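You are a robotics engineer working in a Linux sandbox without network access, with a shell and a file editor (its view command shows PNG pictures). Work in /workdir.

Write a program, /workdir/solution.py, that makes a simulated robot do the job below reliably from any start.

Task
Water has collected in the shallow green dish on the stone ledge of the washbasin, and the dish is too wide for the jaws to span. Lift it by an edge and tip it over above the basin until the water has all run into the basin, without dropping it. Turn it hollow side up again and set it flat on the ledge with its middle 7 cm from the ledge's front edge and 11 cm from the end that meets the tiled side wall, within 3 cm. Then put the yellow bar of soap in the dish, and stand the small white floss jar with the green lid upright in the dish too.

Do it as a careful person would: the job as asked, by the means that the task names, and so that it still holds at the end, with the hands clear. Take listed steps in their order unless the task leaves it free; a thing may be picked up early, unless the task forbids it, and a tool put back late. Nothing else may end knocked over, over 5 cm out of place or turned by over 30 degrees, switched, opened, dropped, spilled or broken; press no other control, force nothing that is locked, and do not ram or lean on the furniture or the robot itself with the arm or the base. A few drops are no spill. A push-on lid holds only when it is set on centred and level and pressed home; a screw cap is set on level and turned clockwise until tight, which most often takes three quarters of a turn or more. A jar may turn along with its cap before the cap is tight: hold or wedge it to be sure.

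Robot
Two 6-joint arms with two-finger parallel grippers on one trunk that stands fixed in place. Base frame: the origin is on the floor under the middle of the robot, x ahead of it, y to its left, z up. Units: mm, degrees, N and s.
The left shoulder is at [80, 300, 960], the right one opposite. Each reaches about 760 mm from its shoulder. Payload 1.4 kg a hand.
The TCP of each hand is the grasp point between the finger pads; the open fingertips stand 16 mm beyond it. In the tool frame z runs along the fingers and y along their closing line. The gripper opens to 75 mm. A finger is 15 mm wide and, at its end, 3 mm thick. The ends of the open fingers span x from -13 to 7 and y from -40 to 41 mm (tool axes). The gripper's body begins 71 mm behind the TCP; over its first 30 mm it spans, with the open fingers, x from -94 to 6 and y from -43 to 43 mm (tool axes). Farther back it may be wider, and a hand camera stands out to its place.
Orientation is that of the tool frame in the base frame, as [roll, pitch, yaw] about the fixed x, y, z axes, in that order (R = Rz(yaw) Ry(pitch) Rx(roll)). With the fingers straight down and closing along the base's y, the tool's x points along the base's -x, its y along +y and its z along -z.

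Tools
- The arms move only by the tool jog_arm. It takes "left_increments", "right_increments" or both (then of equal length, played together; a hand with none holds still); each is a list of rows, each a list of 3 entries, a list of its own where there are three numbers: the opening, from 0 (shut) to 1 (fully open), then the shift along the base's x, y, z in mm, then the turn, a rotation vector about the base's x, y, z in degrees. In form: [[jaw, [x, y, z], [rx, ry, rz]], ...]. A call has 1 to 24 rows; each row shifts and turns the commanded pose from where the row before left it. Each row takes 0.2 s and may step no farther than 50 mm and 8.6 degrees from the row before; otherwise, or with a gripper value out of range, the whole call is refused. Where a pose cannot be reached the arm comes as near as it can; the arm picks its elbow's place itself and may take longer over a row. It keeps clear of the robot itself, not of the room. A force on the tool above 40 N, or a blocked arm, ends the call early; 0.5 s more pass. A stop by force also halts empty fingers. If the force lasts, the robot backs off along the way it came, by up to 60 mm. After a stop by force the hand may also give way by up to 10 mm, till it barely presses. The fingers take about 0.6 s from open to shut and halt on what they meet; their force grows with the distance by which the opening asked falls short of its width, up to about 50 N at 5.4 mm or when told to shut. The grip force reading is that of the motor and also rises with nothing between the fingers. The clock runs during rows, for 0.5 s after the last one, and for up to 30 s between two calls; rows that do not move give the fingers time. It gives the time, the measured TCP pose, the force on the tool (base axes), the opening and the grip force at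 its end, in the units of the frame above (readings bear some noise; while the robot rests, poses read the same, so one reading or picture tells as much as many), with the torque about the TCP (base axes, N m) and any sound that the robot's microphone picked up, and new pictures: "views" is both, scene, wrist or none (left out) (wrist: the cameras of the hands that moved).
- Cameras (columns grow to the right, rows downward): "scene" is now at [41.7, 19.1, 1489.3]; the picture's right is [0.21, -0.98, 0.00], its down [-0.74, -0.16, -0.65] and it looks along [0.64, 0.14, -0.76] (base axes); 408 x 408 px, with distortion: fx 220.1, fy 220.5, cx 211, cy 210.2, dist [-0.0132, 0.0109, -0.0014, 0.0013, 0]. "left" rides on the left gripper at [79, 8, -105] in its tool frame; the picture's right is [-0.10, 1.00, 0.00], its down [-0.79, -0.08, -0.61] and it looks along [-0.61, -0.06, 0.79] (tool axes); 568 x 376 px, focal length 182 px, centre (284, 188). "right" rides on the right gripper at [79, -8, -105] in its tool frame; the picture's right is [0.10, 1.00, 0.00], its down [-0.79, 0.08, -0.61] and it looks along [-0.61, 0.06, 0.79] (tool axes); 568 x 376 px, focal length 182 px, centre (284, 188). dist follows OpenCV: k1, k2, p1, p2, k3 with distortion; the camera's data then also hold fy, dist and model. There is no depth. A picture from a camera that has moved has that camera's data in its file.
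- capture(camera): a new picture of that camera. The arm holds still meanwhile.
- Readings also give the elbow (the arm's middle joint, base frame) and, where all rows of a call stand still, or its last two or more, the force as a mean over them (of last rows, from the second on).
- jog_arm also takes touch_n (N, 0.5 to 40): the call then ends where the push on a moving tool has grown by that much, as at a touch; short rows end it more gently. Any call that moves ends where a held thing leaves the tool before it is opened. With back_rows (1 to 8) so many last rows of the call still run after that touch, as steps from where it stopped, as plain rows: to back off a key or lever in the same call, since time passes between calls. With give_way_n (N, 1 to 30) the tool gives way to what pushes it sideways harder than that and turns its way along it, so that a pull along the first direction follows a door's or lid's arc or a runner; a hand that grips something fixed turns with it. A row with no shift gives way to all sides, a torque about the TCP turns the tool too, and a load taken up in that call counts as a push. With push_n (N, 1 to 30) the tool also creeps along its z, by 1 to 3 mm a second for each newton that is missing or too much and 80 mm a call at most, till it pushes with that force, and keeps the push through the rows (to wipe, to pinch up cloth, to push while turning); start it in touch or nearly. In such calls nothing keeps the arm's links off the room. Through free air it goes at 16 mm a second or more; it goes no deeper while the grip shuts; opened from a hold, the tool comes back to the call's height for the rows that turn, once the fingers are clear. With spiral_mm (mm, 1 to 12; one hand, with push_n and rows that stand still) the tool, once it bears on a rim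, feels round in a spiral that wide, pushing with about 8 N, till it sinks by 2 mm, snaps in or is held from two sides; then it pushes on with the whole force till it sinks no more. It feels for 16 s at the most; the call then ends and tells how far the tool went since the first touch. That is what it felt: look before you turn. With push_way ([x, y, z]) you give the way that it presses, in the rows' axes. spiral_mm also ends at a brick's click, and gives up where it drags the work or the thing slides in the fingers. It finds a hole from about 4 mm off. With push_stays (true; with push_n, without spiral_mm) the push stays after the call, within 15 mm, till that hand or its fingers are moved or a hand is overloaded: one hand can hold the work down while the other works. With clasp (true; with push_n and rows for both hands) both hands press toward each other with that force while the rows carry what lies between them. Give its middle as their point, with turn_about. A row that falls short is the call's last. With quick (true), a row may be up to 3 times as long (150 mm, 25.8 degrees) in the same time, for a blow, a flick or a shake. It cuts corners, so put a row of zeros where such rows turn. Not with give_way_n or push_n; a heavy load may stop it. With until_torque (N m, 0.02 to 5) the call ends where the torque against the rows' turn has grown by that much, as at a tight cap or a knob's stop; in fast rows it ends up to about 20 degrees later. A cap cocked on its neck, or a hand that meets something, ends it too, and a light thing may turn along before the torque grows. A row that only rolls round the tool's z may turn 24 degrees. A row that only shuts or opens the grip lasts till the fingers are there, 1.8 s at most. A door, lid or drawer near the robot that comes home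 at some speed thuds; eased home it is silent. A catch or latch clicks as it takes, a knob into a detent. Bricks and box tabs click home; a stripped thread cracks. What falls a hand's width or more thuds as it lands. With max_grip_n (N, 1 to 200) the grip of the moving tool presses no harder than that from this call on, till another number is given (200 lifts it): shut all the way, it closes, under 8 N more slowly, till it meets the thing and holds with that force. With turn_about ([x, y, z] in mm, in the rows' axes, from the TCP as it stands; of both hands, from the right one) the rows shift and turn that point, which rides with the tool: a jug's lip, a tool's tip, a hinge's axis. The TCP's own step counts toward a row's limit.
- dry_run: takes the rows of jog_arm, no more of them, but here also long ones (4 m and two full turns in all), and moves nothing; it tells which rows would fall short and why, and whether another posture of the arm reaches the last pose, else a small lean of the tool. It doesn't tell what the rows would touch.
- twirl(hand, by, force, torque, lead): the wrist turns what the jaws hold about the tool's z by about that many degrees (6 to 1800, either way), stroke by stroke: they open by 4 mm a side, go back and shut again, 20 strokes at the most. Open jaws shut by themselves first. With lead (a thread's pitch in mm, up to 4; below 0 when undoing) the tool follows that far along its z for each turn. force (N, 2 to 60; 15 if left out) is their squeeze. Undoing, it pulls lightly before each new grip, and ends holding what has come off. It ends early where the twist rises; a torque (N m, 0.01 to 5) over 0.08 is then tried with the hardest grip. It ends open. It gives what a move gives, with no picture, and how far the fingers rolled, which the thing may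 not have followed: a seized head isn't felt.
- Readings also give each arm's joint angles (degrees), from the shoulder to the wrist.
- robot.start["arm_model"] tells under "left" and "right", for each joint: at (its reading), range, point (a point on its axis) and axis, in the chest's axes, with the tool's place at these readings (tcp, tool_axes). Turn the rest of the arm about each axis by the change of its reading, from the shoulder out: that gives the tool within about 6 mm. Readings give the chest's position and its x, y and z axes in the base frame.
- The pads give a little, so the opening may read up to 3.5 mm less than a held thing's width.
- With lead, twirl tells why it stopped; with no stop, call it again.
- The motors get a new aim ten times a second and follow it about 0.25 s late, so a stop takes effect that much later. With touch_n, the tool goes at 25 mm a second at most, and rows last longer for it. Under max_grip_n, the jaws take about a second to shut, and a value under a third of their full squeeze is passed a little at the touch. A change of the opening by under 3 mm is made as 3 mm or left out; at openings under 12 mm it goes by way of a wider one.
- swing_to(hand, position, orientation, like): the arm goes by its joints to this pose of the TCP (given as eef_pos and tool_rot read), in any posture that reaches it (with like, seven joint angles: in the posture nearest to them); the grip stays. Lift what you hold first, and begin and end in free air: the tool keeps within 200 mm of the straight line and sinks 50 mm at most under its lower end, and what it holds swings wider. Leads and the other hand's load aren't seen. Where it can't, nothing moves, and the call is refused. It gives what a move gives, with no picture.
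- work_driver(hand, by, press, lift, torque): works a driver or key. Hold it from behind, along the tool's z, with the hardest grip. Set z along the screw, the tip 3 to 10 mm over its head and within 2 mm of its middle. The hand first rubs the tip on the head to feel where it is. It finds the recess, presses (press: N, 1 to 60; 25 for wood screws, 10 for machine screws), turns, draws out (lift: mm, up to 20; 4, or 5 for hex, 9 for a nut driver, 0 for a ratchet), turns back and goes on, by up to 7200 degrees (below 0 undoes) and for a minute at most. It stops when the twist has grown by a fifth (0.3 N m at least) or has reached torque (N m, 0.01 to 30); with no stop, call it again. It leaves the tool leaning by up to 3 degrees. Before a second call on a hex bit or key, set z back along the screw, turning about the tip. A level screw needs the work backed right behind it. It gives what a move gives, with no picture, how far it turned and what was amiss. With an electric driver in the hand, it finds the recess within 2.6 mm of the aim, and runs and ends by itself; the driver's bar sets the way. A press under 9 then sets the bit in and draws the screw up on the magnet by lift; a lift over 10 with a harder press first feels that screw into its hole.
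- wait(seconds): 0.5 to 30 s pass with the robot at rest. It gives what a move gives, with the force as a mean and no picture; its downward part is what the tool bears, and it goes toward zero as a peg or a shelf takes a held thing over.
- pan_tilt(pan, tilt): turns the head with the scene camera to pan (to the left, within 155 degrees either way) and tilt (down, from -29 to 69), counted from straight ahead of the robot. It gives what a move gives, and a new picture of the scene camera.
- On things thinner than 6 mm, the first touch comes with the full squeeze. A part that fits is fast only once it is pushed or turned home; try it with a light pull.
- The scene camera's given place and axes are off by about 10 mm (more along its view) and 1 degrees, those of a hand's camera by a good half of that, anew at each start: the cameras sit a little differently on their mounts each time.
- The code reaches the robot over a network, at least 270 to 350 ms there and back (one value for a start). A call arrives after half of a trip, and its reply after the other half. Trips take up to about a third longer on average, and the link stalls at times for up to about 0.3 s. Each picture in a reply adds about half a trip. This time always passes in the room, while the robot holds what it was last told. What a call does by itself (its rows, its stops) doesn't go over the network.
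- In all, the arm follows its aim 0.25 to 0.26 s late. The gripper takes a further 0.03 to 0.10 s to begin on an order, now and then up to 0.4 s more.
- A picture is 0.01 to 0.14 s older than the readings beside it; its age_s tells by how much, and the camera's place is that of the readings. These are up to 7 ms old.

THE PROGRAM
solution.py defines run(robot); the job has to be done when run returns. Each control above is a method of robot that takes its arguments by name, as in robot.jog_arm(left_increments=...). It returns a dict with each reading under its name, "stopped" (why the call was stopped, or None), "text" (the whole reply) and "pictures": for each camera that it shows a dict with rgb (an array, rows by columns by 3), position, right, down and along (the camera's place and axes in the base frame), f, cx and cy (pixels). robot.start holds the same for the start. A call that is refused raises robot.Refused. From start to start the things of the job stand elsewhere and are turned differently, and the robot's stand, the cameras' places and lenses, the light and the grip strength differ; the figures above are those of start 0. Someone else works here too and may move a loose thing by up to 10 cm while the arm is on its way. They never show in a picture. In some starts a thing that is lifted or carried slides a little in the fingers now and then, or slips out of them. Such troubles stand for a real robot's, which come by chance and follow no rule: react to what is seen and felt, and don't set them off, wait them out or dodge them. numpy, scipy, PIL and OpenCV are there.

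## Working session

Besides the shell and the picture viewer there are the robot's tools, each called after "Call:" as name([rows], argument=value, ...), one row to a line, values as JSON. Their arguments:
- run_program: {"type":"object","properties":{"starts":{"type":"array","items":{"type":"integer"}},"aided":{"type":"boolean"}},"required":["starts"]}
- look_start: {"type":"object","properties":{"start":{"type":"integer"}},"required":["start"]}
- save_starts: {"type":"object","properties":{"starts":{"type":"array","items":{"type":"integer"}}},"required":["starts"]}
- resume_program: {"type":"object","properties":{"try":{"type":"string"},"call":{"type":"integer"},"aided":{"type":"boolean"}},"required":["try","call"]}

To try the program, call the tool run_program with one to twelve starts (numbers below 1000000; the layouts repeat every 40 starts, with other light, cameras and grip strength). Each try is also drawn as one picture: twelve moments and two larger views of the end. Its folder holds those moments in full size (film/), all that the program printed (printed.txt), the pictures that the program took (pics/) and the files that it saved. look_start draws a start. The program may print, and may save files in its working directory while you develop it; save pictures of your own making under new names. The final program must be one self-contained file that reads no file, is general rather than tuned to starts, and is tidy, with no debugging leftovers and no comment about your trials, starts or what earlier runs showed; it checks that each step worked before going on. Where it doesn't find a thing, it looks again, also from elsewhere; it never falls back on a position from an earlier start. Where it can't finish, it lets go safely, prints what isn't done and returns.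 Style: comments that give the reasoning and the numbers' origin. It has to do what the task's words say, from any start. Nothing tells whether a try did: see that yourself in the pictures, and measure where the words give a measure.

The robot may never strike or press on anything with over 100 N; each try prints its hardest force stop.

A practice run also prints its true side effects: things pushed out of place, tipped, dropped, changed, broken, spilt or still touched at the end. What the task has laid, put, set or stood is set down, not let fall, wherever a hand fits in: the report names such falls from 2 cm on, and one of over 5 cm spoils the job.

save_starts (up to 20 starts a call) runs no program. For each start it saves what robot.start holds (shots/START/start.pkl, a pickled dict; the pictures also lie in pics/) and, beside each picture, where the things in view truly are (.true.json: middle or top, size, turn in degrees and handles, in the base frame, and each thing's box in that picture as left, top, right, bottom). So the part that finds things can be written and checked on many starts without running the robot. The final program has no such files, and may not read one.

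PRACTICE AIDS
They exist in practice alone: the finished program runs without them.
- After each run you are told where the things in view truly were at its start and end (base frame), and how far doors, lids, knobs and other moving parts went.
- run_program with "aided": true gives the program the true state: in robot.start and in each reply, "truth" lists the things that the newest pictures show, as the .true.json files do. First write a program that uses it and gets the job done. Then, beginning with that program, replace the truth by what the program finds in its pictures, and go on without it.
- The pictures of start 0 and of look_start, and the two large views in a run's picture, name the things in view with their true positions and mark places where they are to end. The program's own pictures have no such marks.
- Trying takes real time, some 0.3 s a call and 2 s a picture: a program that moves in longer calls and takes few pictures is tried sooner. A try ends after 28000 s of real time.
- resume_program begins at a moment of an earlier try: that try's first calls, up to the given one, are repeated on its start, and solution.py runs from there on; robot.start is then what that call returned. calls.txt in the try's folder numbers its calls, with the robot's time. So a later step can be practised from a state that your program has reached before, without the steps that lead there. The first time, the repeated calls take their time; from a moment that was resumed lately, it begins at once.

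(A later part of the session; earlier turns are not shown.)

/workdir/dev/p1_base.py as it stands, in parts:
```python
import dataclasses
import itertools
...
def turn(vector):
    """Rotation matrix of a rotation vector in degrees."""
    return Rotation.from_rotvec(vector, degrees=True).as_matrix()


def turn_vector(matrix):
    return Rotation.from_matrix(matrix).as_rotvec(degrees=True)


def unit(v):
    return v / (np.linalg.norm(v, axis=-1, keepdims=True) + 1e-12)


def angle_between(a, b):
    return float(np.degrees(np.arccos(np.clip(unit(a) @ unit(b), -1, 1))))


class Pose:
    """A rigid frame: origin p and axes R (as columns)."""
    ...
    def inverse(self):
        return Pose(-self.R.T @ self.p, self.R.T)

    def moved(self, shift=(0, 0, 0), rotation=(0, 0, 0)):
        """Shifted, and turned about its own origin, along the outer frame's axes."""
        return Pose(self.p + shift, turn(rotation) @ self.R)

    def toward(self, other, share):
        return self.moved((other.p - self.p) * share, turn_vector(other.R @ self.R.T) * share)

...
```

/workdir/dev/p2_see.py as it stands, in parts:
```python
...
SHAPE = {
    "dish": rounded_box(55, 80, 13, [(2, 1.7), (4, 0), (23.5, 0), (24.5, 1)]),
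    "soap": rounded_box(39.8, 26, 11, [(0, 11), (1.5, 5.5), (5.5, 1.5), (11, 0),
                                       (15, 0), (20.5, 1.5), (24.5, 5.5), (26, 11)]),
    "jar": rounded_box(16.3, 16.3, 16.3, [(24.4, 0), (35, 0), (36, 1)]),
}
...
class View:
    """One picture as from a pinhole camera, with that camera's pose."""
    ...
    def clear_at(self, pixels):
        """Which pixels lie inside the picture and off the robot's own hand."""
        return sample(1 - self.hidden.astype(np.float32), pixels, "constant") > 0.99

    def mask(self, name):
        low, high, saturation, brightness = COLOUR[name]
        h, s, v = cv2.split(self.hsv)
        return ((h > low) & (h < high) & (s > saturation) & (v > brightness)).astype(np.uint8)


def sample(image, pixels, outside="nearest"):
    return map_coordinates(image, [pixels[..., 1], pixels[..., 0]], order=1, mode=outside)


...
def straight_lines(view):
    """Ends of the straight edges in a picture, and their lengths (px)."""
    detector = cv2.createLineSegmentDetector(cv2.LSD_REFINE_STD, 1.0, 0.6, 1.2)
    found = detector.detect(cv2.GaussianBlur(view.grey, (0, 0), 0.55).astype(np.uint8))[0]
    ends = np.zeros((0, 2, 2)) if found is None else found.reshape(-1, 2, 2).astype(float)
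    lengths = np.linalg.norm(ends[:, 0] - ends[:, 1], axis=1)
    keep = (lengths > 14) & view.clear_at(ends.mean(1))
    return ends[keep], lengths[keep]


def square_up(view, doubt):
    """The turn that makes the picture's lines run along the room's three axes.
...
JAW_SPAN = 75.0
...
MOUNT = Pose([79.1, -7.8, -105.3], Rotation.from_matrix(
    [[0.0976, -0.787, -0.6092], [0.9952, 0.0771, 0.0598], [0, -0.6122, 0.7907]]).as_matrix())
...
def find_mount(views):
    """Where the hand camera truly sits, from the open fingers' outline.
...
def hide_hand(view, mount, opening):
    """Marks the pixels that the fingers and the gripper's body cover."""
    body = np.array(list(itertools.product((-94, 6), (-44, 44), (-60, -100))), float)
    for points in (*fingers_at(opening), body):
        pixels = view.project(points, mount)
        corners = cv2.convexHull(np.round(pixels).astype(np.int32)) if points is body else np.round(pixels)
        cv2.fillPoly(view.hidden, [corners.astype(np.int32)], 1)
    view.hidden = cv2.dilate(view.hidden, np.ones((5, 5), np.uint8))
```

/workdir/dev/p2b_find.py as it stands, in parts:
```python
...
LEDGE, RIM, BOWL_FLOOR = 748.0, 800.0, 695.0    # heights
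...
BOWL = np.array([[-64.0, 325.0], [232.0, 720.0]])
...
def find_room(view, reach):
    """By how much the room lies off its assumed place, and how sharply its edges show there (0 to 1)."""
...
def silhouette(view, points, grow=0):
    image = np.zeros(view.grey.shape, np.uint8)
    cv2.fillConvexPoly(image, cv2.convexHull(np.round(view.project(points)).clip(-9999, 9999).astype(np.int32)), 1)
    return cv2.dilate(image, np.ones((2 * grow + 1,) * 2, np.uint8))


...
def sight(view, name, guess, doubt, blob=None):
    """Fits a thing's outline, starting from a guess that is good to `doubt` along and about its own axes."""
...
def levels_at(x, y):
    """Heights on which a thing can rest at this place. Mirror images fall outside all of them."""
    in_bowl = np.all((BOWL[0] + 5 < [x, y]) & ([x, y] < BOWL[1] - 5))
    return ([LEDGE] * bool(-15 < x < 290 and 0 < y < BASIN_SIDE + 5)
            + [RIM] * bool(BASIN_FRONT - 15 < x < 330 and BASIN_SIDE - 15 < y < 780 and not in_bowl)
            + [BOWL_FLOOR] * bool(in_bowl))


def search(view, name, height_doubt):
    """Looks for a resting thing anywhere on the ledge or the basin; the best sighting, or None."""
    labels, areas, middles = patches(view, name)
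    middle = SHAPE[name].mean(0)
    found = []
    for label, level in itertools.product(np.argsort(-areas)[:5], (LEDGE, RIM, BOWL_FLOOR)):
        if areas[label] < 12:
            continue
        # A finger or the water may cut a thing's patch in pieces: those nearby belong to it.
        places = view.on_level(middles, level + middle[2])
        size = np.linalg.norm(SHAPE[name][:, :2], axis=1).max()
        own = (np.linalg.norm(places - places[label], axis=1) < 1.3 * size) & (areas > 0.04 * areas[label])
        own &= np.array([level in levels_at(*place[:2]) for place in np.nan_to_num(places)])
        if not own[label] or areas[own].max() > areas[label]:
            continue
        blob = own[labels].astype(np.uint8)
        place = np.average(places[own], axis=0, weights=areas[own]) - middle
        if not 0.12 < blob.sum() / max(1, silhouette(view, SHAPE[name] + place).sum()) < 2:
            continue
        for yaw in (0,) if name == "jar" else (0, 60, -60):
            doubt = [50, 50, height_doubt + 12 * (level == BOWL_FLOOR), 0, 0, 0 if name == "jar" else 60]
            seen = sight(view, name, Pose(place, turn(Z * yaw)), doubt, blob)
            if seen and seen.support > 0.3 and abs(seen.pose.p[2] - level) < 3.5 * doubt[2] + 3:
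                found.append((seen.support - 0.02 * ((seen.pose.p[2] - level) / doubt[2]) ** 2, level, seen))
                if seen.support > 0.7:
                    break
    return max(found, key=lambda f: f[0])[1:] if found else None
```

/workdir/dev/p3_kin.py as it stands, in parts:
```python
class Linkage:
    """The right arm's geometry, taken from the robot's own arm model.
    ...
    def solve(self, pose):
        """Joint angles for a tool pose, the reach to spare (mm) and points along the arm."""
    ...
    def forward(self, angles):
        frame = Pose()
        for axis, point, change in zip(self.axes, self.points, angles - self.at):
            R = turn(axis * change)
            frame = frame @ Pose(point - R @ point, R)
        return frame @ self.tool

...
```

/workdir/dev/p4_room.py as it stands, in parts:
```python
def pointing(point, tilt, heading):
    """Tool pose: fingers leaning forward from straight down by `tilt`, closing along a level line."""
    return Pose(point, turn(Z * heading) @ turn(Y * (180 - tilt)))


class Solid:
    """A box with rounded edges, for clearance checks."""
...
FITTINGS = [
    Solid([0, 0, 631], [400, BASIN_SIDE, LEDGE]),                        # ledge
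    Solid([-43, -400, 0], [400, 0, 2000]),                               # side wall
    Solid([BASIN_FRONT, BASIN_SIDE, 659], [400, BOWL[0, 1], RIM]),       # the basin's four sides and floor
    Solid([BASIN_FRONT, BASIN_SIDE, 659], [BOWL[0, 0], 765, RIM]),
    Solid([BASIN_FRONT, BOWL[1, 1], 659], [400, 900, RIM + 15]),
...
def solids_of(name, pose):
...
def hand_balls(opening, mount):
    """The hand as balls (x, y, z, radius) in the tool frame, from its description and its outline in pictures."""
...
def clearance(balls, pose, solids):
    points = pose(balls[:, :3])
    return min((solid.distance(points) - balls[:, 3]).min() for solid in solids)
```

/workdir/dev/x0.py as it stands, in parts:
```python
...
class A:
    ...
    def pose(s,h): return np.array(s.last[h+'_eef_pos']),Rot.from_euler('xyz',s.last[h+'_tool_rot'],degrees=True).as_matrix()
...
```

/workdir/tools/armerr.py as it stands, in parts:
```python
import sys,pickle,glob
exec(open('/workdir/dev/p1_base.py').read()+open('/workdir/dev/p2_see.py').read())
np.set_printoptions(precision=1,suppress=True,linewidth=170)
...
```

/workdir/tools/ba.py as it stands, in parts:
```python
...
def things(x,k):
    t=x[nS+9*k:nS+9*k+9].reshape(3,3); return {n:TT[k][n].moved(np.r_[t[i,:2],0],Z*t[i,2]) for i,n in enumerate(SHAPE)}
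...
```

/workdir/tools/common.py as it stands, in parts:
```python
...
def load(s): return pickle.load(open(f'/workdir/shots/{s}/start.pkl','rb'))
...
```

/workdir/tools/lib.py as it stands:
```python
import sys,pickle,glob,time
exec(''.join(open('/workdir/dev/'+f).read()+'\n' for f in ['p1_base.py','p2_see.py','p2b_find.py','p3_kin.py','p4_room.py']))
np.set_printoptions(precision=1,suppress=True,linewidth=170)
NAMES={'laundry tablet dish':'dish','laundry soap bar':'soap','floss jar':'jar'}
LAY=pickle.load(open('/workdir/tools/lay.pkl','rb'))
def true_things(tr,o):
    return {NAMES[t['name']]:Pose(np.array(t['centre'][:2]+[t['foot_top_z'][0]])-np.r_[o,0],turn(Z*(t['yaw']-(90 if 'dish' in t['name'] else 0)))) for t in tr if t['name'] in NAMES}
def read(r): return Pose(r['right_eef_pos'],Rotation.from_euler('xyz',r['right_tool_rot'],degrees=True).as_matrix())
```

```bash
cd /workdir/tools; cat > t_pour.py <<'E'
from lib import *
K=Linkage(pickle.load(open('/workdir/shots/0/start.pkl','rb')))
def spare(pose,o):
    q,s,_=K.solve(pose.moved(np.r_[o,0])); return s,np.minimum(q-K.range[:,0],K.range[:,1]-q).min(),q
S=SHAPE['dish']; rim=S[-28:]
solids=FITTINGS+[Solid([-101,278,800],[230,340,836]),Solid([-104,278,800],[-55,450,836])]
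hb=hand_balls(3,MOUNT); db=np.c_[S,np.zeros(len(S))]
def path(held,m,sched):
    out=[]
    for phi in np.linspace(0,sched[0][-1],15):
        psi,beta=(np.interp(phi,sched[0],r) for r in sched[1:])
        R=turn(Z*psi)@turn(phi*(turn(-Z*beta)@X))
        lip=np.array([-45,-76,25.]); p=Pose(np.array([BOWL[0,0]+m,BOWL[0,1]+m+10,800])-R@lip,R)
        while min(clearance(hb,p@held,solids),clearance(db,p,solids))<15: p=p.moved(Z*2)
        out.append((phi,p,p(lip)[2]))
    return out
for sched in ([[0,15,30,60,90,112],[90,82,70,40,15,5],[35,35,35,30,22,15]],[[0,15,30,60,90,112],[85,78,66,42,20,8],[35,35,35,32,22,12]],[[0,15,30,60,90,112],[75,70,60,35,15,0],[40,40,40,32,20,10]]):
  print(sched)
  for tilt,off in ((40,0),(45,-15),(52,-30)):
    held=pointing([off,78.5,21],tilt,0)
    for o in ([560,-330],[560,-230],[610,-280],[610,-230]):
        for m in range(90,20,-5):
            P=path(held,m,sched); s=np.array([spare(p@held,o)[:2] for _,p,_ in P])
            if s[:,0].min()>8: break
        print(' ',tilt,off,o,'m',m,'jmin',s[:,1].min().round(),'spare',s[::2,0].round(),'z',np.array([z for _,_,z in P[::2]]).round())
print([spare(p@held,o)[2].round() for _,p,_ in P[::2]])
E
python t_pour.py
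```

```text
[[0, 15, 30, 60, 90, 112], [90, 82, 70, 40, 15, 5], [35, 35, 35, 30, 22, 15]]
  40 0 [560, -330] m 90 jmin -7.0 spare [ 36.  29.  41.  57.  79.  99. 113. 111.] z [868. 834. 800. 800. 800. 800. 800. 812.]
  40 0 [560, -230] m 60 jmin -5.0 spare [19. 12. 19. 35. 59. 82. 99. 97.] z [802. 800. 800. 800. 800. 800. 800. 800.]
  40 0 [610, -280] m 60 jmin -1.0 spare [20.  8. 14. 29. 51. 71. 86. 82.] z [802. 800. 800. 800. 800. 800. 800. 800.]
  40 0 [610, -230] m 25 jmin -2.0 spare [ 21.   9.  16.  35.  63.  90. 112. 115.] z [874. 874. 872. 868. 862. 854. 850. 850.]
  45 -15 [560, -330] m 90 jmin -9.0 spare [ 60.  59.  73.  85. 101. 116. 126. 128.] z [868. 834. 800. 800. 800. 800. 800. 824.]
  45 -15 [560, -230] m 80 jmin 0.0 spare [15. 14. 22. 34. 51. 68. 81. 85.] z [834. 804. 802. 800. 800. 800. 800. 818.]
  45 -15 [610, -280] m 80 jmin 3.0 spare [12.  8. 17. 29. 45. 61. 72. 74.] z [834. 804. 802. 800. 800. 800. 800. 818.]
  45 -15 [610, -230] m 55 jmin 0.0 spare [19. 13. 21. 33. 49. 65. 77. 76.] z [800. 800. 800. 800. 800. 800. 800. 800.]
  52 -30 [560, -330] m 90 jmin -11.0 spare [ 90.  94. 107. 115. 123. 131. 137. 142.] z [868. 834. 800. 800. 800. 800. 800. 824.]
  52 -30 [560, -230] m 90 jmin 1.0 spare [27. 32. 42. 48. 57. 66. 73. 80.] z [868. 834. 800. 800. 800. 800. 800. 824.]
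  52 -30 [610, -280] m 90 jmin 4.0 spare [22. 25. 38. 45. 53. 62. 69. 74.] z [868. 834. 800. 800. 800. 800. 800. 824.]
  52 -30 [610, -230] m 75 jmin 5.0 spare [19. 19. 27. 34. 42. 51. 58. 63.] z [818. 800. 800. 800. 800. 800. 800. 814.]
[[0, 15, 30, 60, 90, 112], [85, 78, 66, 42, 20, 8], [35, 35, 35, 32, 22, 12]]
  40 0 [560, -330] m 90 jmin -2.0 spare [ 31.  28.  42.  60.  82.  96. 103.  91.] z [868. 836. 800. 800. 800. 800. 800. 800.]
  40 0 [560, -230] m 60 jmin 0.0 spare [12.  9. 18. 38. 63. 81. 91. 84.] z [802. 800. 800. 800. 800. 800. 800. 800.]
  40 0 [610, -280] m 55 jmin 3.0 spare [22. 14. 21. 39. 61. 76. 83. 72.] z [800. 800. 800. 800. 800. 800. 800. 800.]
  40 0 [610, -230] m 25 jmin 3.0 spare [ 15.   7.  16.  39.  67.  89. 103.  99.] z [874. 874. 872. 868. 862. 856. 850. 848.]
  45 -15 [560, -330] m 90 jmin -4.0 spare [ 58.  59.  73.  88. 104. 115. 119. 113.] z [868. 836. 800. 800. 800. 800. 800. 812.]
  45 -15 [560, -230] m 80 jmin 4.0 spare [11. 11. 21. 37. 55. 68. 77. 74.] z [822. 806. 800. 800. 800. 800. 800. 804.]
  45 -15 [610, -280] m 75 jmin 6.0 spare [20. 16. 24. 39. 56. 66. 72. 65.] z [810. 800. 800. 800. 800. 800. 800. 800.]
  45 -15 [610, -230] m 55 jmin 6.0 spare [15. 12. 20. 36. 53. 65. 72. 67.] z [800. 800. 800. 800. 800. 800. 800. 800.]
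  52 -30 [560, -330] m 90 jmin -6.0 spare [ 91.  95. 108. 117. 126. 132. 135. 136.] z [868. 836. 800. 800. 800. 800. 800. 822.]
  52 -30 [560, -230] m 90 jmin 6.0 spare [25. 30. 41. 50. 60. 68. 74. 79.] z [868. 836. 800. 800. 800. 800. 800. 822.]
  52 -30 [610, -280] m 90 jmin 9.0 spare [22. 26. 38. 47. 56. 62. 67. 69.] z [868. 836. 800. 800. 800. 800. 800. 822.]
  52 -30 [610, -230] m 80 jmin 12.0 spare [10. 12. 19. 28. 38. 45. 51. 53.] z [824. 806. 800. 800. 800. 800. 800. 816.]
[[0, 15, 30, 60, 90, 112], [75, 70, 60, 35, 15, 0], [40, 40, 40, 32, 20, 10]]
  40 0 [560, -330] m 90 jmin -2.0 spare [ 15.  32.  49.  65.  84.  99. 107. 104.] z [870. 816. 800. 800. 800. 800. 800. 806.]
  40 0 [560, -230] m 45 jmin -3.0 spare [ 14.  27.  44.  62.  84. 103. 115. 119.] z [800. 800. 800. 800. 800. 800. 800. 818.]
  40 0 [610, -280] m 50 jmin 1.0 spare [14. 21. 35. 51. 70. 85. 93. 90.] z [800. 800. 800. 800. 800. 800. 800. 800.]
  40 0 [610, -230] m 25 jmin 3.0 spare [ -1.   7.  23.  43.  68.  90. 106. 110.] z [874. 874. 872. 868. 862. 854. 850. 848.]
  45 -15 [560, -330] m 90 jmin -4.0 spare [ 47.  64.  79.  91. 105. 116. 122. 123.] z [870. 816. 800. 800. 800. 800. 800. 814.]
  45 -15 [560, -230] m 65 jmin -1.0 spare [ 15.  31.  45.  58.  74.  88.  99. 100.] z [834. 800. 800. 800. 800. 800. 800. 800.]
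  45 -15 [610, -280] m 70 jmin 4.0 spare [11. 24. 37. 49. 63. 74. 81. 80.] z [838. 800. 800. 800. 800. 800. 800. 800.]
  45 -15 [610, -230] m 45 jmin 4.0 spare [15. 25. 39. 51. 66. 79. 88. 92.] z [800. 800. 800. 800. 800. 800. 800. 818.]
  52 -30 [560, -330] m 90 jmin -6.0 spare [ 84. 101. 112. 117. 124. 131. 136. 140.] z [870. 816. 800. 800. 800. 800. 800. 818.]
  52 -30 [560, -230] m 90 jmin 7.0 spare [13. 31. 42. 47. 55. 65. 73. 81.] z [870. 816. 800. 800. 800. 800. 800. 818.]
  52 -30 [610, -280] m 90 jmin 9.0 spare [15. 30. 41. 47. 54. 61. 67. 73.] z [870. 816. 800. 800. 800. 800. 800. 818.]
  52 -30 [610, -230] m 70 jmin 9.0 spare [13. 26. 36. 41. 48. 57. 64. 69.] z [838. 802. 800. 800. 800. 800. 800. 806.]
[array([ 48.,  71.,  39.,  21.,  69., -17.]), array([46., 69., 50.,  1., 63., -1.]), array([ 45.,  68.,  57., -19.,  66.,  18.]), array([ 45.,  69.,  60., -34.,  75.,  36.]), array([ 44.,  69.,  64., -48.,  85.,  52.]), array([ 42.,  70.,  68., -60.,  92.,  67.]), array([ 40.,  71.,  72., -71.,  98.,  81.]), array([ 38.,  74.,  74., -79., 103.,  97.])]
```

```bash
cd /workdir; python - <<'E'
s=open('dev/p2_see.py').read()
s=s.replace('''    keep = (lengths > 14) & view.clear_at(ends.mean(1))
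''','''    # The loose things have straight edges too, but needn't lie square.
    loose = cv2.dilate(view.mask("dish") | view.mask("soap"), np.ones((7, 7), np.uint8))
    keep = (lengths > 14) & view.clear_at(ends.mean(1)) & (sample(loose, ends.mean(1)) == 0)
''')
s=s.replace("itertools.product((-94, 6), (-44, 44), (-60, -100))","itertools.product((-94, 6), (-44, 44), (-60, -125))")
open('dev/p2_see.py','w').write(s)
s=open('dev/p2b_find.py').read()
s=s.replace('''            if seen and seen.support > 0.3 and abs(seen.pose.p[2] - level) < 3.5 * doubt[2] + 3:
''','''            if (seen and seen.support > 0.4 and level in levels_at(*seen.pose.p[:2])
                    and abs(seen.pose.p[2] - level) < 3 * doubt[2] + 3):
''')
open('dev/p2b_find.py','w').write(s)
E
cat > dev/p5_arm.py <<'E'
class Setback(Exception):
    """A step didn't work out. The job looks again and goes on from what it then sees."""


class Arm:
    """The right arm, moved and reported in the room's frame.

    The joints truly stand a few degrees off their readings. A Kalman filter learns
    these offsets from the hand camera's attitude and height in every picture.
    """

    # Degrees by which friction lets each joint trail its command, measured on free moves.
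    LAG = np.array([0.22, 0.8, 0.5, 0.45, 0.33, 0.33])
    MM_PER_DEGREE = 5.5  # a row's two limits, 50 mm and 8.6 degrees, stand in about this ratio

    def __init__(self, robot):
        self.robot, self.linkage = robot, Linkage(robot.start)
        self.corner, self.mount = np.zeros(3), MOUNT
        self.bend, self.bend_doubt = np.zeros(6), np.diag([1.0, 2.5, 3.5, 4.0, 2.5, 3.0]) ** 2
        self.way, self.sag, self.jaw = np.zeros(6), np.zeros(6), 1.0
        self.read(robot.start)
        self.aim, self.last_look = self.linkage.forward(self.angles), self.angles

    def read(self, reply):
        attitude = Rotation.from_euler("xyz", reply["right_tool_rot"], degrees=True).as_matrix()
        self.angles = self.linkage.solve(Pose(reply["right_eef_pos"], attitude))[0]
        self.width = reply["right_gripper_width"]

    @property
    def pose(self):
        return self.linkage.forward(self.angles + self.bend).moved(-self.corner)

    def joints_for(self, pose):
        return self.linkage.solve(pose.moved(self.corner))[0] - self.bend

    def spare(self, pose):
        """How far a pose lies within reach: the less of mm of stretch and twice the degrees left in any joint."""
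        angles, stretch, _ = self.linkage.solve(pose.moved(self.corner))
        low, high = self.linkage.range.T
        return min(stretch, 2 * np.minimum(angles - self.bend - low, high - angles + self.bend).min())

    def drawn_in(self, pose, spare=8):
        """The pose, brought toward the shoulder as far as it takes to reach it."""
        inward = unit((self.linkage.points[0] - self.corner - pose.p) * [1, 1, 0])
        for distance in range(0, 150, 3):
            if self.spare(pose.moved(inward * distance)) >= spare:
                return pose.moved(inward * distance)
        return pose

    def learn(self, slope, error, noise):
        """Kalman update of the joint offsets."""
        gain = self.bend_doubt @ slope.T @ np.linalg.inv(slope @ self.bend_doubt @ slope.T + noise)
        self.bend = self.bend + gain @ error
        self.bend_doubt = (np.eye(6) - gain @ slope) @ self.bend_doubt

    def place(self, view, angles):
        """Gives a hand picture its true pose, and learns from how the room's lines run in it."""
        # Posture and load change the offsets a little from one look to the next.
        self.bend_doubt = self.bend_doubt + np.diag(0.08 ** 2 + (0.012 * (angles - self.last_look)) ** 2)
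        self.last_look = angles
        view.pose = self.linkage.forward(angles + self.bend).moved(-self.corner) @ self.mount
        slope = self.linkage.jacobian(angles + self.bend)[3:]
        doubt = np.sqrt(np.diag(slope @ self.bend_doubt @ slope.T).max())
        vector, information = square_up(view, np.clip(1.5 * doubt, 0.8, 4))
        self.learn(slope, vector, 4 * np.linalg.inv(information + 1e-3 * np.eye(3)) + 0.15 ** 2 * np.eye(3))
        view.pose = self.linkage.forward(angles + self.bend).moved(-self.corner) @ self.mount

    def height_slope(self, angles, point):
        """How a point that rides with the tool rises per degree of each joint."""
        jacobian = self.linkage.jacobian(angles + self.bend)
        lever = point + self.corner - self.linkage.forward(angles + self.bend).p
        return (jacobian[2] + np.radians(np.cross(jacobian[3:].T, lever)[:, 2]))[None]

    def play(self, aims, **options):
        """Sends commanded poses as rows, one call's worth at the most."""
        rows = []
        for aim in aims:
            parts = int(max(np.linalg.norm(aim.p - self.aim.p) / 48,
                            np.linalg.norm(turn_vector(aim.R @ self.aim.R.T)) / 8.3)) + 1
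            rows += [[self.jaw, ((aim.p - self.aim.p) / parts).tolist(),
                      (turn_vector(aim.R @ self.aim.R.T) / parts).tolist()]] * parts
            self.aim = aim
        for first in range(0, len(rows), 24):
            reply = self.robot.jog_arm(right_increments=rows[first:first + 24], views="none", **options)
            self.read(reply)
            short = any("out of reach" in key for key in reply)
            if reply["stopped"] or short:
                # The command was cut short somewhere; it now lies just ahead of the tool.
                self.aim = self.linkage.forward(self.angles + self.way * self.LAG + self.sag)
                raise Setback(reply["stopped"] or "a pose was out of reach")

    def follow(self, poses):
        """One row for each pose, with each joint's command led by as much as it trails."""
        aims, turning_point = [], self.angles
        for pose in poses:
            if self.spare(pose) < 1:
                raise Setback("a pose is out of reach")
            angles = self.joints_for(pose)
            change = angles - turning_point
            self.way = np.where(np.abs(change) > 0.08, np.sign(change), self.way)
            turning_point = np.where(change * self.way > 0, angles, turning_point)
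            aims.append(self.linkage.forward(angles + self.way * self.LAG + self.sag))
        self.play(aims + aims[-1:])

    def spaced(self, poses, shares):
        """Poses at the given shares of the way through a list of poses."""
        run = self.run_along(poses)
        at = np.interp(np.array(shares) * run[-1], run, np.arange(len(poses)))
        return [poses[k].toward(poses[k + 1], a - k) for a, k in zip(at, np.minimum(at, len(poses) - 2).astype(int))]

    def run_along(self, poses):
        return np.cumsum([0] + [max(np.linalg.norm(b.p - a.p), 1e-3,
                                    self.MM_PER_DEGREE * np.linalg.norm(turn_vector(b.R @ a.R.T)))
                                for a, b in zip(poses, poses[1:])])

    def go(self, *poses, speed=150, exact=False):
        """Moves through the poses, easing in and out of each call; speed is the peak, in mm/s."""
        poses = [self.pose, *poses]
        rows = np.pi / 2 * self.run_along(poses)[-1] / (0.2 * speed)
        calls = int(rows / 22) + 1
        rows = max(3, int(np.ceil(rows / calls)))
        ease = (1 - np.cos(np.pi * np.arange(1, rows + 1) / rows)) / 2
        for call in range(calls):
            self.follow(self.spaced(poses, (call + ease) / calls))
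        wanted = self.joints_for(poses[-1])
        self.sag = np.clip(self.sag + 0.25 * (wanted - self.angles), -1.5, 1.5)
        if exact:
            self.settle(poses[-1])

    def settle(self, pose):
        """Nudges the joints that have stopped short of a pose, or gone past it."""
        wanted = self.joints_for(pose)
        for _ in range(4):
            error = wanted - self.angles
            if np.linalg.norm(self.pose.p - pose.p) < 1.3 and np.abs(error[3:]).max() < 0.6:
                return
            command = self.linkage.solve(self.aim)[0]
            reverse = (error * self.way < 0) & (np.abs(error) > 0.1)
            # A reversing joint first has to take up its slack; taking less keeps it from overshooting.
            command = command + error - reverse * self.way * 1.5 * self.LAG
            self.way = np.where(reverse, -self.way, self.way)
            self.play([self.linkage.forward(command)] * 2)

    def grip(self, opening, **options):
        """Sets the opening (mm) with the arm at rest."""
        self.jaw = float(np.clip(opening / JAW_SPAN, 0, 1))
        self.play([self.aim] * 3, **options)
E
cat > dev/p6_job.py <<'E'
DISH_GOAL = Pose([70, 110, LEDGE])   # from the task: 7 cm from the front edge, 11 cm from the wall
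DISH_FLOOR = 3.0
# Places in the dish: the soap lies across its left half, the jar stands in the right one.
SPOT = {"soap": Pose([0, 32, DISH_FLOOR]), "jar": Pose([0, -34, DISH_FLOOR])}
# Hand poses from which the ledge, the basin's rim and its bowl are seen past the fingers.
LOOKOUTS = {"ledge": pointing([-30, 150, 905], 28, 3), "rim": pointing([-30, 270, 925], 35, 28),
            "near rim": pointing([-110, 250, 935], 18, 40), "bowl": pointing([-70, 400, 940], 30, 50)}


def squared(pose):
    """The same upright box, named so that its yaw lies within 90 degrees of zero."""
    return Pose(pose.p, turn(Z * ((pose.yaw + 90) % 180 - 90)))


class Job:
    def __init__(self, robot):
        self.robot, self.arm = robot, Arm(robot)
        self.things = {}                    # where each thing was last seen
        self.held, self.in_hand = None, None
        self.emptied = False

    # ---- seeing

    def picture(self):
        view = View(self.robot.capture(camera="right")["pictures"]["right"])
        hide_hand(view, self.arm.mount, self.arm.width)
        return view

    def look(self, *names, view=None, angles=None):
        """Takes a hand picture and finds the named things in it. Returns the names of those seen."""
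        arm = self.arm
        view, angles = view or self.picture(), arm.angles if angles is None else angles
        if self.held:
            view.pose = arm.mount
            view.hidden = view.hidden | silhouette(view, self.in_hand(SHAPE[self.held]), 5)
        arm.place(view, angles)
        self.view, found = view, {}
        slope = arm.height_slope(angles, view.pose.p)
        height_doubt = np.sqrt((slope @ arm.bend_doubt @ slope.T).item() + 2 ** 2)
        for name in names:
            result = self.track(view, name, height_doubt) or search(view, name, height_doubt)
            note(name, result and (result[0], result[1].pose.p, result[1].pose.yaw, result[1].support,
                                   result[1].misfit, result[1].doubt))
            if result:
                found[name] = result
        # The things rest on known heights, which tells the camera's own.
        camera = view.pose
        for level, seen in found.values():
            if level != BOWL_FLOOR and seen.support > 0.55:
                now = arm.linkage.forward(angles + arm.bend).moved(-arm.corner) @ arm.mount
                point = (now @ camera.inverse())(seen.pose.p)
                arm.learn(arm.height_slope(angles, point), np.array([level - point[2]]), 4 * seen.doubt[2] ** 2 + 1)
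        view.pose = arm.linkage.forward(angles + arm.bend).moved(-arm.corner) @ arm.mount
        for name, (_, seen) in found.items():
            self.things[name] = squared(view.pose @ camera.inverse() @ seen.pose)
        note("look", arm.pose.p, "bend", arm.bend, {n: (self.things[n].p, self.things[n].yaw) for n in found})
        return set(found)

    def track(self, view, name, height_doubt):
        """Refits a thing near where it was; its level and sighting, or None."""
        if name not in self.things:
            return None
        before = self.things[name]
        level = min(levels_at(*before.p[:2]) or [LEDGE], key=lambda z: abs(z - before.p[2]))
        if name != "dish" and self.inside(name):
            level += DISH_FLOOR
            view = behind_walls(view, self.things["dish"])
        guess = Pose([*before.p[:2], level], before.R)
        seen = sight(view, name, guess, [15, 15, height_doubt, 0, 0, 0 if name == "jar" else 10])
        if seen and seen.support > 0.4 and abs(seen.pose.p[2] - level) < 3 * height_doubt + 3:
            return level, seen
        return None

    def inside(self, name):
        if not {name, "dish"} <= set(self.things):
            return False
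        x, y, z = self.things["dish"].inverse()(self.things[name].p)
        return abs(x) < 52 and abs(y) < 77 and z < 12

    def check_hold(self):
        """Measures how the held thing sits in the fingers."""
        view, name = self.picture(), self.held
        view.pose = self.arm.mount
        # The pads fix its side-to-side place; it can slide, and swivel, between them.
        doubt = {"dish": [8, 2, 6, 3, 5, 1.5], "soap": [8, 1.5, 6, 3, 8, 4], "jar": [6, 1.5, 6, 2, 8, 0]}[name]
        seen = sight(view, name, self.in_hand, doubt)
        if seen:
            d = self.in_hand.inverse() @ seen.pose
            note("hold", name, d.p, turn_vector(d.R), seen.support, seen.misfit, seen.doubt, self.arm.width)
        if not seen or seen.support < 0.25:
            raise Setback(f"the {name} is not seen in the fingers")
        self.in_hand = seen.pose

    def find(self, name):
        """Looks for a thing from one lookout after another, the likeliest first."""
        place = self.things[name].p if name in self.things else DISH_GOAL.p
        for pose in sorted(LOOKOUTS.values(), key=lambda pose: np.linalg.norm(pose([0, 0, 160]) - place)):
            self.travel(self.arm.drawn_in(pose), JAW_SPAN)
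            if name in self.look(*SHAPE):
                return self.things[name]
        self.things.pop(name, None)
        raise Setback(f"the {name} is not to be seen")

    def get_bearings(self):
        """Parks the left hand, then measures the camera's mount and finds the room."""
        start, arm = self.robot.start, self.arm
        aside = (np.array([300, 420, 950]) - start["left_eef_pos"]) / 6
        self.robot.jog_arm(left_increments=[[1.0, aside.tolist(), [0, 0, 0]]] * 6, views="none")
        shots = [(View(start["pictures"]["right"]), arm.angles)]
        # These poses lie well above the basin and short of the side wall.
        for pose in (pointing([370, -160, 930], 10, 10), pointing([430, -70, 930], 12, 20),
                     pointing([490, -120, 920], 22, 3)):
            arm.go(pose, speed=200)
            shots.append((View(self.robot.capture(camera="right")["pictures"]["right"]), arm.angles))
        arm.mount, misfit = find_mount([view for view, _ in shots])
        note("mount", arm.mount.p - MOUNT.p, misfit)
        shifts = []
        arm.corner = np.array([570.0, -280, 0])     # the middle of the search
        for view, angles in shots[1:]:
            hide_hand(view, arm.mount, JAW_SPAN)
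            arm.place(view, angles)
            shifts.append(find_room(view, 120))
        note("room", shifts)
        arm.corner = arm.corner + np.median([shift for shift, _ in shifts], axis=0)
        shifts = []
        for view, angles in shots[2:]:
            self.look(*SHAPE, view=view, angles=angles)
            shifts.append(find_room(view, 24))
        note("room", shifts)
        shift = np.mean([shift for shift, _ in shifts], axis=0)
        arm.corner = arm.corner + shift
        self.things = {name: pose.moved(-shift) for name, pose in self.things.items()}

    # ---- moving

    def obstacles(self, *but):
        return FITTINGS + [solid for name, pose in self.things.items() if name not in (*but, self.held)
                           for solid in solids_of(name, pose)]

    def balls(self, opening):
        """The hand with what it holds."""
        balls = hand_balls(opening, self.arm.mount)
        if self.held:
            corners = np.vstack([SHAPE[self.held], SHAPE[self.held] * [1, 1, 0]])
            balls = np.vstack([balls, np.c_[self.in_hand(corners), np.zeros(len(corners))]])
        return balls

    def travel(self, goal, opening=None, speed=170, exact=False):
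        """Goes to a pose, straight if that is clear and else up and over."""
        arm, here = self.arm, self.arm.pose
        balls, solids = self.balls(max(arm.width, opening or 0)), self.obstacles()
        wanted = min(12, clearance(balls, here, solids) - 1, clearance(balls, goal, solids) - 1)
        best = None
        for rise in (0, 20, 45, 80, 120):
            top = max(here.p[2], goal.p[2]) if rise == 20 else min(here.p[2], goal.p[2]) + rise
            via = [arm.drawn_in(pose.moved(Z * max(0, top - pose.p[2]))) for pose in (here, goal)] if rise else []
            steps = arm.spaced([here, *via, goal], np.linspace(0, 1, 31)[1:])
            if min(arm.spare(pose) for pose in steps) > 2:
                free = min(clearance(balls, pose, solids) for pose in steps)
                if best is None or free > best[0]:
                    best = free, via
                if free >= wanted:
                    break
        if best is None or best[0] < min(wanted, 2):
            raise Setback("no clear way for the hand")
        if opening is not None:
            arm.jaw = opening / JAW_SPAN
        arm.go(*best[1], goal, speed=speed, exact=exact)

    def tool_for(self, thing):
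        """The tool pose that puts the held thing at a pose."""
        return thing @ self.in_hand.inverse()

    def choose(self, name, grips, opening):
        """The best of some (penalty, tool pose in the thing's frame): in reach, and clear of all around."""
        balls, others = self.balls(opening), self.obstacles(name)
        own = solids_of(name, Pose())
        best = None
        for penalty, grip in grips:
            pose = self.things[name] @ grip
            spare = self.arm.spare(pose)
            if spare > 6:
                around, astride = clearance(balls, pose, others), clearance(balls, grip, own)
                if min(around, astride) > 2:
                    score = min(spare, 20) / 4 + min(around, 10) + min(astride, 8) - penalty
                    if best is None or score > best[0]:
                        best = score, grip, spare, around, astride
        note("choose", name, best and (best[0], best[1].p, 180 - best[1].lean, best[1].yaw, best[2:]))
        return best and best[1]

    def reach_for(self, name, grips, opening):
        """Brings the open fingers onto a thing, looking again on the way. Returns False if no grip suits."""
        arm = self.arm
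        for _ in range(5):
            grip = self.choose(name, grips, opening)
            if grip is None:
                return False
            before = self.things[name]
            self.travel(arm.drawn_in((before @ grip).moved(Z * 42), 4), opening)
            if name not in self.look(*SHAPE):
                raise Setback(f"the {name} is no longer where it was")
            now = self.things[name]
            if np.linalg.norm(now.p - before.p) < 9 and angle_between(now.R[0], before.R[0]) < 5:
                goal = now @ grip
                arm.go(goal.moved(Z * 30), goal, speed=60, exact=True)
                self.look(name)
                miss = (self.things[name] @ grip).inverse()(arm.pose.p)
                note("miss", miss)
                if np.linalg.norm(miss) > 2.5:
                    arm.go(self.things[name] @ grip, speed=40, exact=True)
                return True
        raise Setback(f"the {name} doesn't stay put")

    def take(self, name, width):
        """Shuts the fingers on a thing; they pull it square and to their middle."""
        arm = self.arm
        arm.grip(0, max_grip_n=45)
        note("grip", arm.width)
        if not width - 6 < arm.width < width + 5:
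            raise Setback(f"the fingers closed to {arm.width:.0f} mm on the {name}")
        tool, thing = arm.pose, self.things[name]
        heading = (tool.yaw + 270) % 180 - 90
        along = thing.inverse()(tool.p)
        square = turn(Z * heading)
        offset = [along[0], 78.5 * (name == "dish"), along[2]]
        if name == "jar":
            offset = square.T @ (tool.p - thing.p) * [1, 0, 1]
        self.held, self.in_hand = name, tool.inverse() @ Pose(tool.p - square @ offset, square)

    def set_down(self, goal, opening):
        """Lowers the held thing onto its place, lets go and lifts the hand off."""
        arm, name = self.arm, self.held
        arm.go(self.tool_for(goal.moved(Z * 8)), speed=50, exact=True)
        arm.go(self.tool_for(goal.moved(Z * -1.5)), speed=25)
        note("down", (arm.pose @ self.in_hand).p - goal.p)
        arm.grip(opening)
        self.things[name], self.held = goal, None
        arm.go(arm.drawn_in(arm.pose.moved(Z * 45)), speed=70)

    # ---- the dish

    def drag_dish(self):
        """Slides the dish, by fingers hooked inside it, to where its left wall can be pinched."""
        arm, dish = self.arm, self.things["dish"]
        depths = [(tilt / 10 + high / 4, tilt, 21 + high) for tilt in range(36, 64, 4) for high in (0, 4, 8)]
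        if dish.p[0] > 105 or abs(dish.yaw) > 15:
            # Two fingers, well apart, pull the front wall and keep it square.
            opening, goal = JAW_SPAN, Pose([80, np.clip(dish.p[1], 95, 190), LEDGE])
            grips = [(cost, pointing([-52 + (46 - z) * np.tan(np.radians(tilt)) - 5, y, z], tilt, 0))
                     for cost, tilt, z in depths for y in (-15, 0, 15)]
        else:
            # The back of one finger pulls the right wall. The hand's body keeps it from going nearer the side wall.
            opening, goal = 0, Pose([dish.p[0], 135, LEDGE])
            grips = [(cost, pointing([0, -60, z], tilt, 0)) for cost, tilt, z in depths]
        if not self.reach_for("dish", grips, opening):
            raise Setback("the dish is out of reach")
        hook = self.things["dish"].inverse() @ arm.pose
        # The fingers first cross the gap to the wall that they pull.
        way, balls, walls = -X if opening else -Y, self.balls(opening), solids_of("dish", Pose())[1:]
        gap = next((d for d in range(40) if clearance(balls, hook.moved(way * d), walls) < 0.8), 0)
        note("drag", gap, goal.p)
        arm.go(goal @ hook.moved(way * gap), speed=45)
        self.things["dish"] = goal
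        arm.go(arm.pose.moved(-5 * way), arm.pose.moved(45 * Z - 5 * way), speed=70)

    def lift_dish(self):
        """Pinches the middle of the dish's left wall and lifts it a little, level."""
        grips = [(abs(tilt - 46) / 6 + abs(x) / 8, pointing([x, 78.5, 21], tilt, 0))
                 for tilt in range(38, 56, 4) for x in (0, -10, -20)]
        for _ in range(5):
            if self.reach_for("dish", grips, 27):
                break
            self.drag_dish()
            self.find("dish")
        else:
            raise Setback("the dish's edge can't be reached")
        self.take("dish", 3)
        dish = self.arm.pose @ self.in_hand
        # It comes away from the side wall as it rises.
        self.arm.go(self.arm.drawn_in(self.arm.pose.moved([0, np.clip(100 - dish.p[1], 0, 12), 18])), speed=40)
        self.check_hold()

    def pouring_poses(self):
        """Tool poses that tip the dish from level to past upright, about its near right corner.

        The dish reaches out from the hand, so it starts headed far left to get that corner
        over the bowl, and swings back as it tips to spare the wrist. The corner goes as deep
        into the bowl as the arm reaches, and as low as clears the rim and what stands on it.
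        """
        tips, lip = [0, 15, 30, 60, 90, 115], np.array([-45, -76, 25])
        headings, slants, deeper = [85, 78, 66, 42, 20, 6], [35, 35, 35, 28, 12, 0], [0, 0, 0, 10, 25, 35]
        balls, solids = self.balls(3), self.obstacles()
        for depth in range(85, 30, -5):
            poses = []
            for tip in range(0, 116, 5):
                heading, slant, more = (np.interp(tip, tips, row) for row in (headings, slants, deeper))
                R = turn(Z * heading) @ turn(tip * turn(-Z * slant) @ X)
                place = np.r_[BOWL[0] + depth + more + [0, 10], max(805, 860 - 2 * tip)]
                pose = self.tool_for(Pose(place - R @ lip, R))
                for _ in range(40):
                    pose = pose.moved(Z * max(0, 20 - clearance(balls, pose, solids)))
                if self.arm.spare(pose) < 7:
                    break
                poses.append(pose)
            if len(poses) > 100 / 5:
                note("pour", depth, len(poses), np.array([(p @ self.in_hand)(lip)[2] for p in poses[::3]]))
                return poses
        raise Setback("the dish can't be tipped over the bowl")

    def empty_dish(self):
        arm = self.arm
        self.lift_dish()
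        level = Pose((arm.pose @ self.in_hand).p, turn(Z * (arm.pose @ self.in_hand).yaw))
        arm.go(arm.drawn_in(self.tool_for(level)), speed=30, exact=True)
        high = arm.drawn_in(self.tool_for(Pose([min(level.p[0], 80), level.p[1], 858])))
        arm.go(arm.drawn_in(arm.pose.moved(Z * 50)), high, speed=80)
        self.look()
        self.check_hold()
        poses = self.pouring_poses()
        self.travel(poses[0], speed=100)
        self.check_hold()
        snap(self.robot)
        poses = self.pouring_poses()
        arm.go(*poses[:7], speed=50)
        snap(self.robot)
        arm.go(*poses[7:13], speed=80)
        snap(self.robot)
        arm.go(*poses[13:], speed=110)
        self.arm.read(self.robot.wait(seconds=3))
        snap(self.robot)
        self.check_hold()
        note("tipped", (arm.pose @ self.in_hand).lean)
        self.emptied = (arm.pose @ self.in_hand).lean > 95
        arm.go(*poses[-2:0:-1], poses[0], speed=190)
        self.check_hold()
        self.place_dish()

    def place_dish(self):
        self.travel(self.tool_for(DISH_GOAL.moved(Z * 105)))
        self.arm.go(self.tool_for(DISH_GOAL.moved(Z * 30)), speed=100)
        self.look()
        self.check_hold()
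        self.set_down(DISH_GOAL, 25)

    # ---- the soap and the jar

    def put_in(self, name):
        arm = self.arm
        if name == "soap":
            # Across its width. A skewed grip keeps the camera off the rim and the jar; the soap turns square in it.
            width, opening = 52, JAW_SPAN
            grips = [(tilt / 12 + abs(skew) / 5 + abs(x) / 8, pointing([x, 0, 19], tilt, skew))
                     for tilt in range(30, 68, 4) for skew in range(-20, 25, 5) for x in (0, -9, -18)]
        else:
            width, opening = 33, 62
            grips = [(abs(tilt - 38) / 5 + abs(heading - 15) / 20, pointing([0, 0, 22], tilt, heading))
                     for tilt in range(26, 60, 4) for heading in range(-15, 65, 10)]
        if not self.reach_for(name, grips, opening):
            raise Setback(f"the {name} can't be reached")
        self.take(name, width)
        arm.go(arm.drawn_in(arm.pose.moved(Z * 18), 4), speed=50)
        self.check_hold()
        self.travel(self.tool_for((self.things["dish"] @ SPOT[name]).moved(Z * 40)), speed=130)
        if "dish" not in self.look("dish"):
            raise Setback("the dish is no longer where it was")
        self.check_hold()
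        goal = self.things["dish"] @ SPOT[name]
        arm.go(self.tool_for(goal.moved(Z * 35)), speed=60)
        self.set_down(goal, width + 13)


def behind_walls(view, dish):
    """A copy of a picture in which the dish's walls that face the camera count as hiding what is in it."""
    view = copy.copy(view)
    corners = np.array([[-55, -80], [55, -80], [55, 80], [-55, 80]])
    eye = dish.inverse()(view.pose.p)[:2]
    for a, b in zip(corners, np.roll(corners, -1, axis=0)):
        if (eye - (a + b) / 2) @ (a + b) > 0:
            wall = np.array([[*(end * inset), z] for end in (a, b) for z in (0, 25) for inset in (1, 0.94)])
            view.hidden = view.hidden | silhouette(view, dish(wall), 1)
    return view


def run(robot):
    job = Job(robot)
    job.get_bearings()
    job.find("dish")
    job.empty_dish()
    job.find("dish")
    job.find("soap")
    job.put_in("soap")
    job.find("jar")
    job.put_in("jar")
    job.find("dish")
E
sed -i 's/^import dataclasses/import copy\nimport dataclasses/' dev/p1_base.py
cat > dev/p9_dev.py <<'E'


import pickle, traceback
np.set_printoptions(precision=1, suppress=True, linewidth=200)
NOTES = []
REC = []
def _fmt(a):
    if isinstance(a, (float, np.floating)): return f"{a:.2f}"
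    if isinstance(a, dict): return "{" + ", ".join(f"{k}: {_fmt(v)}" for k, v in a.items()) + "}"
    if isinstance(a, (list, tuple)): return "(" + " ".join(_fmt(v) for v in a) + ")"
    return str(a)
def note(*a): NOTES.append(f"[{len(REC) - 1}] " + " ".join(_fmt(v) for v in a))
def snap(robot): robot.capture(camera="scene")
class Recorder:
    def __init__(s, robot):
        s.r, s.start, s.Refused = robot, robot.start, robot.Refused
        REC.append(("start", None, robot.start))
    def __getattr__(s, n):
        def call(**k):
            r = getattr(s.r, n)(**k); REC.append((n, k, r))
            if r.get("stopped"): note("STOPPED", r["stopped"])
            return r
        return call
_run = run
def run(robot):
    try: _run(Recorder(robot))
    except Exception:
        NOTES.append(traceback.format_exc()); print(traceback.format_exc()[-500:])
    finally:
        open("notes.txt", "w").write("\n".join(NOTES) + "\n"); pickle.dump(REC, open("log.pkl", "wb"))
E
cat > build.sh <<'E'
cd /workdir/dev; for f in p1_base.py p2_see.py p2b_find.py p3_kin.py p4_room.py p5_arm.py p6_job.py p9_dev.py; do cat $f; echo; echo; done > ../solution.py; python -m py_compile ../solution.py
E
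sh build.sh; wc solution.py
```

```text
 1132  6835 55894 solution.py
```

Call:
run_program(starts=[0])

```text
start 0: the program ran to its end; ended at 213 s after 118 calls; force stops 0; side effects: none; picture: runs/006_start0/film.png
truly, at the start (base frame, mm): laundry tablet dish middle [673.0, -151.0, 760.0], turned 90.0 degrees; wash basin middle [713.0, 243.0, 615.0], turned 0.0 degrees; vanity ledge top [750.0, -140.0, 748.0], turned 0.0 degrees; laundry soap bar middle [630.0, 25.0, 813.0], turned 0.0 degrees; floss jar middle [490.0, 26.0, 818.0], turned -160.0 degrees; toothbrush middle [802.0, 365.0, 809.0], turned 92.0 degrees; basin tap lever middle [826.0, 243.0, 898.0], turned to -0.0 degrees (shut 0.0, open 28.0); toothbrush middle [822.0, 385.0, 809.0], turned 86.0 degrees; teal hand towel middle [698.0, 603.0, 766.0], its own corners [[543.0, 515.0, 747.0], [558.0, 515.0, 762.0], [561.0, 489.0, 754.0], [543.0, 521.0, 781.0]], 28% lying open
truly, at the end (base frame, mm): laundry tablet dish middle [641.0, -171.0, 760.0], turned 89.0 degrees; wash basin middle [713.0, 243.0, 615.0], turned 0.0 degrees; vanity ledge top [750.0, -140.0, 748.0], turned 0.0 degrees; laundry soap bar middle [642.0, -140.0, 765.0], turned -1.0 degrees; floss jar middle [643.0, -205.0, 770.0], turned -174.0 degrees; hand wash pump middle [856.0, -50.0, 908.0], slid to -0.0 (shut 0.0, open 13.0); rinsing cup middle [863.0, -135.0, 798.0], turned 0.0 degrees; hand wash pump bottle middle [863.0, -50.0, 814.0], turned -90.0 degrees; soap bar middle [863.0, -225.0, 761.0], turned 10.0 degrees; basin plug middle [860.0, 73.0, 810.0], turned 0.0 degrees
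truly, parts that move: basin tap lever turns from 0 (shut) to 28 (open) degrees: -0 at the start, -0 to -0 on the way, -0 at the end; hand wash pump slides from 0 (shut) to 13 (open) mm: -0 at the start, -0 to -0 on the way, -0 at the end
```

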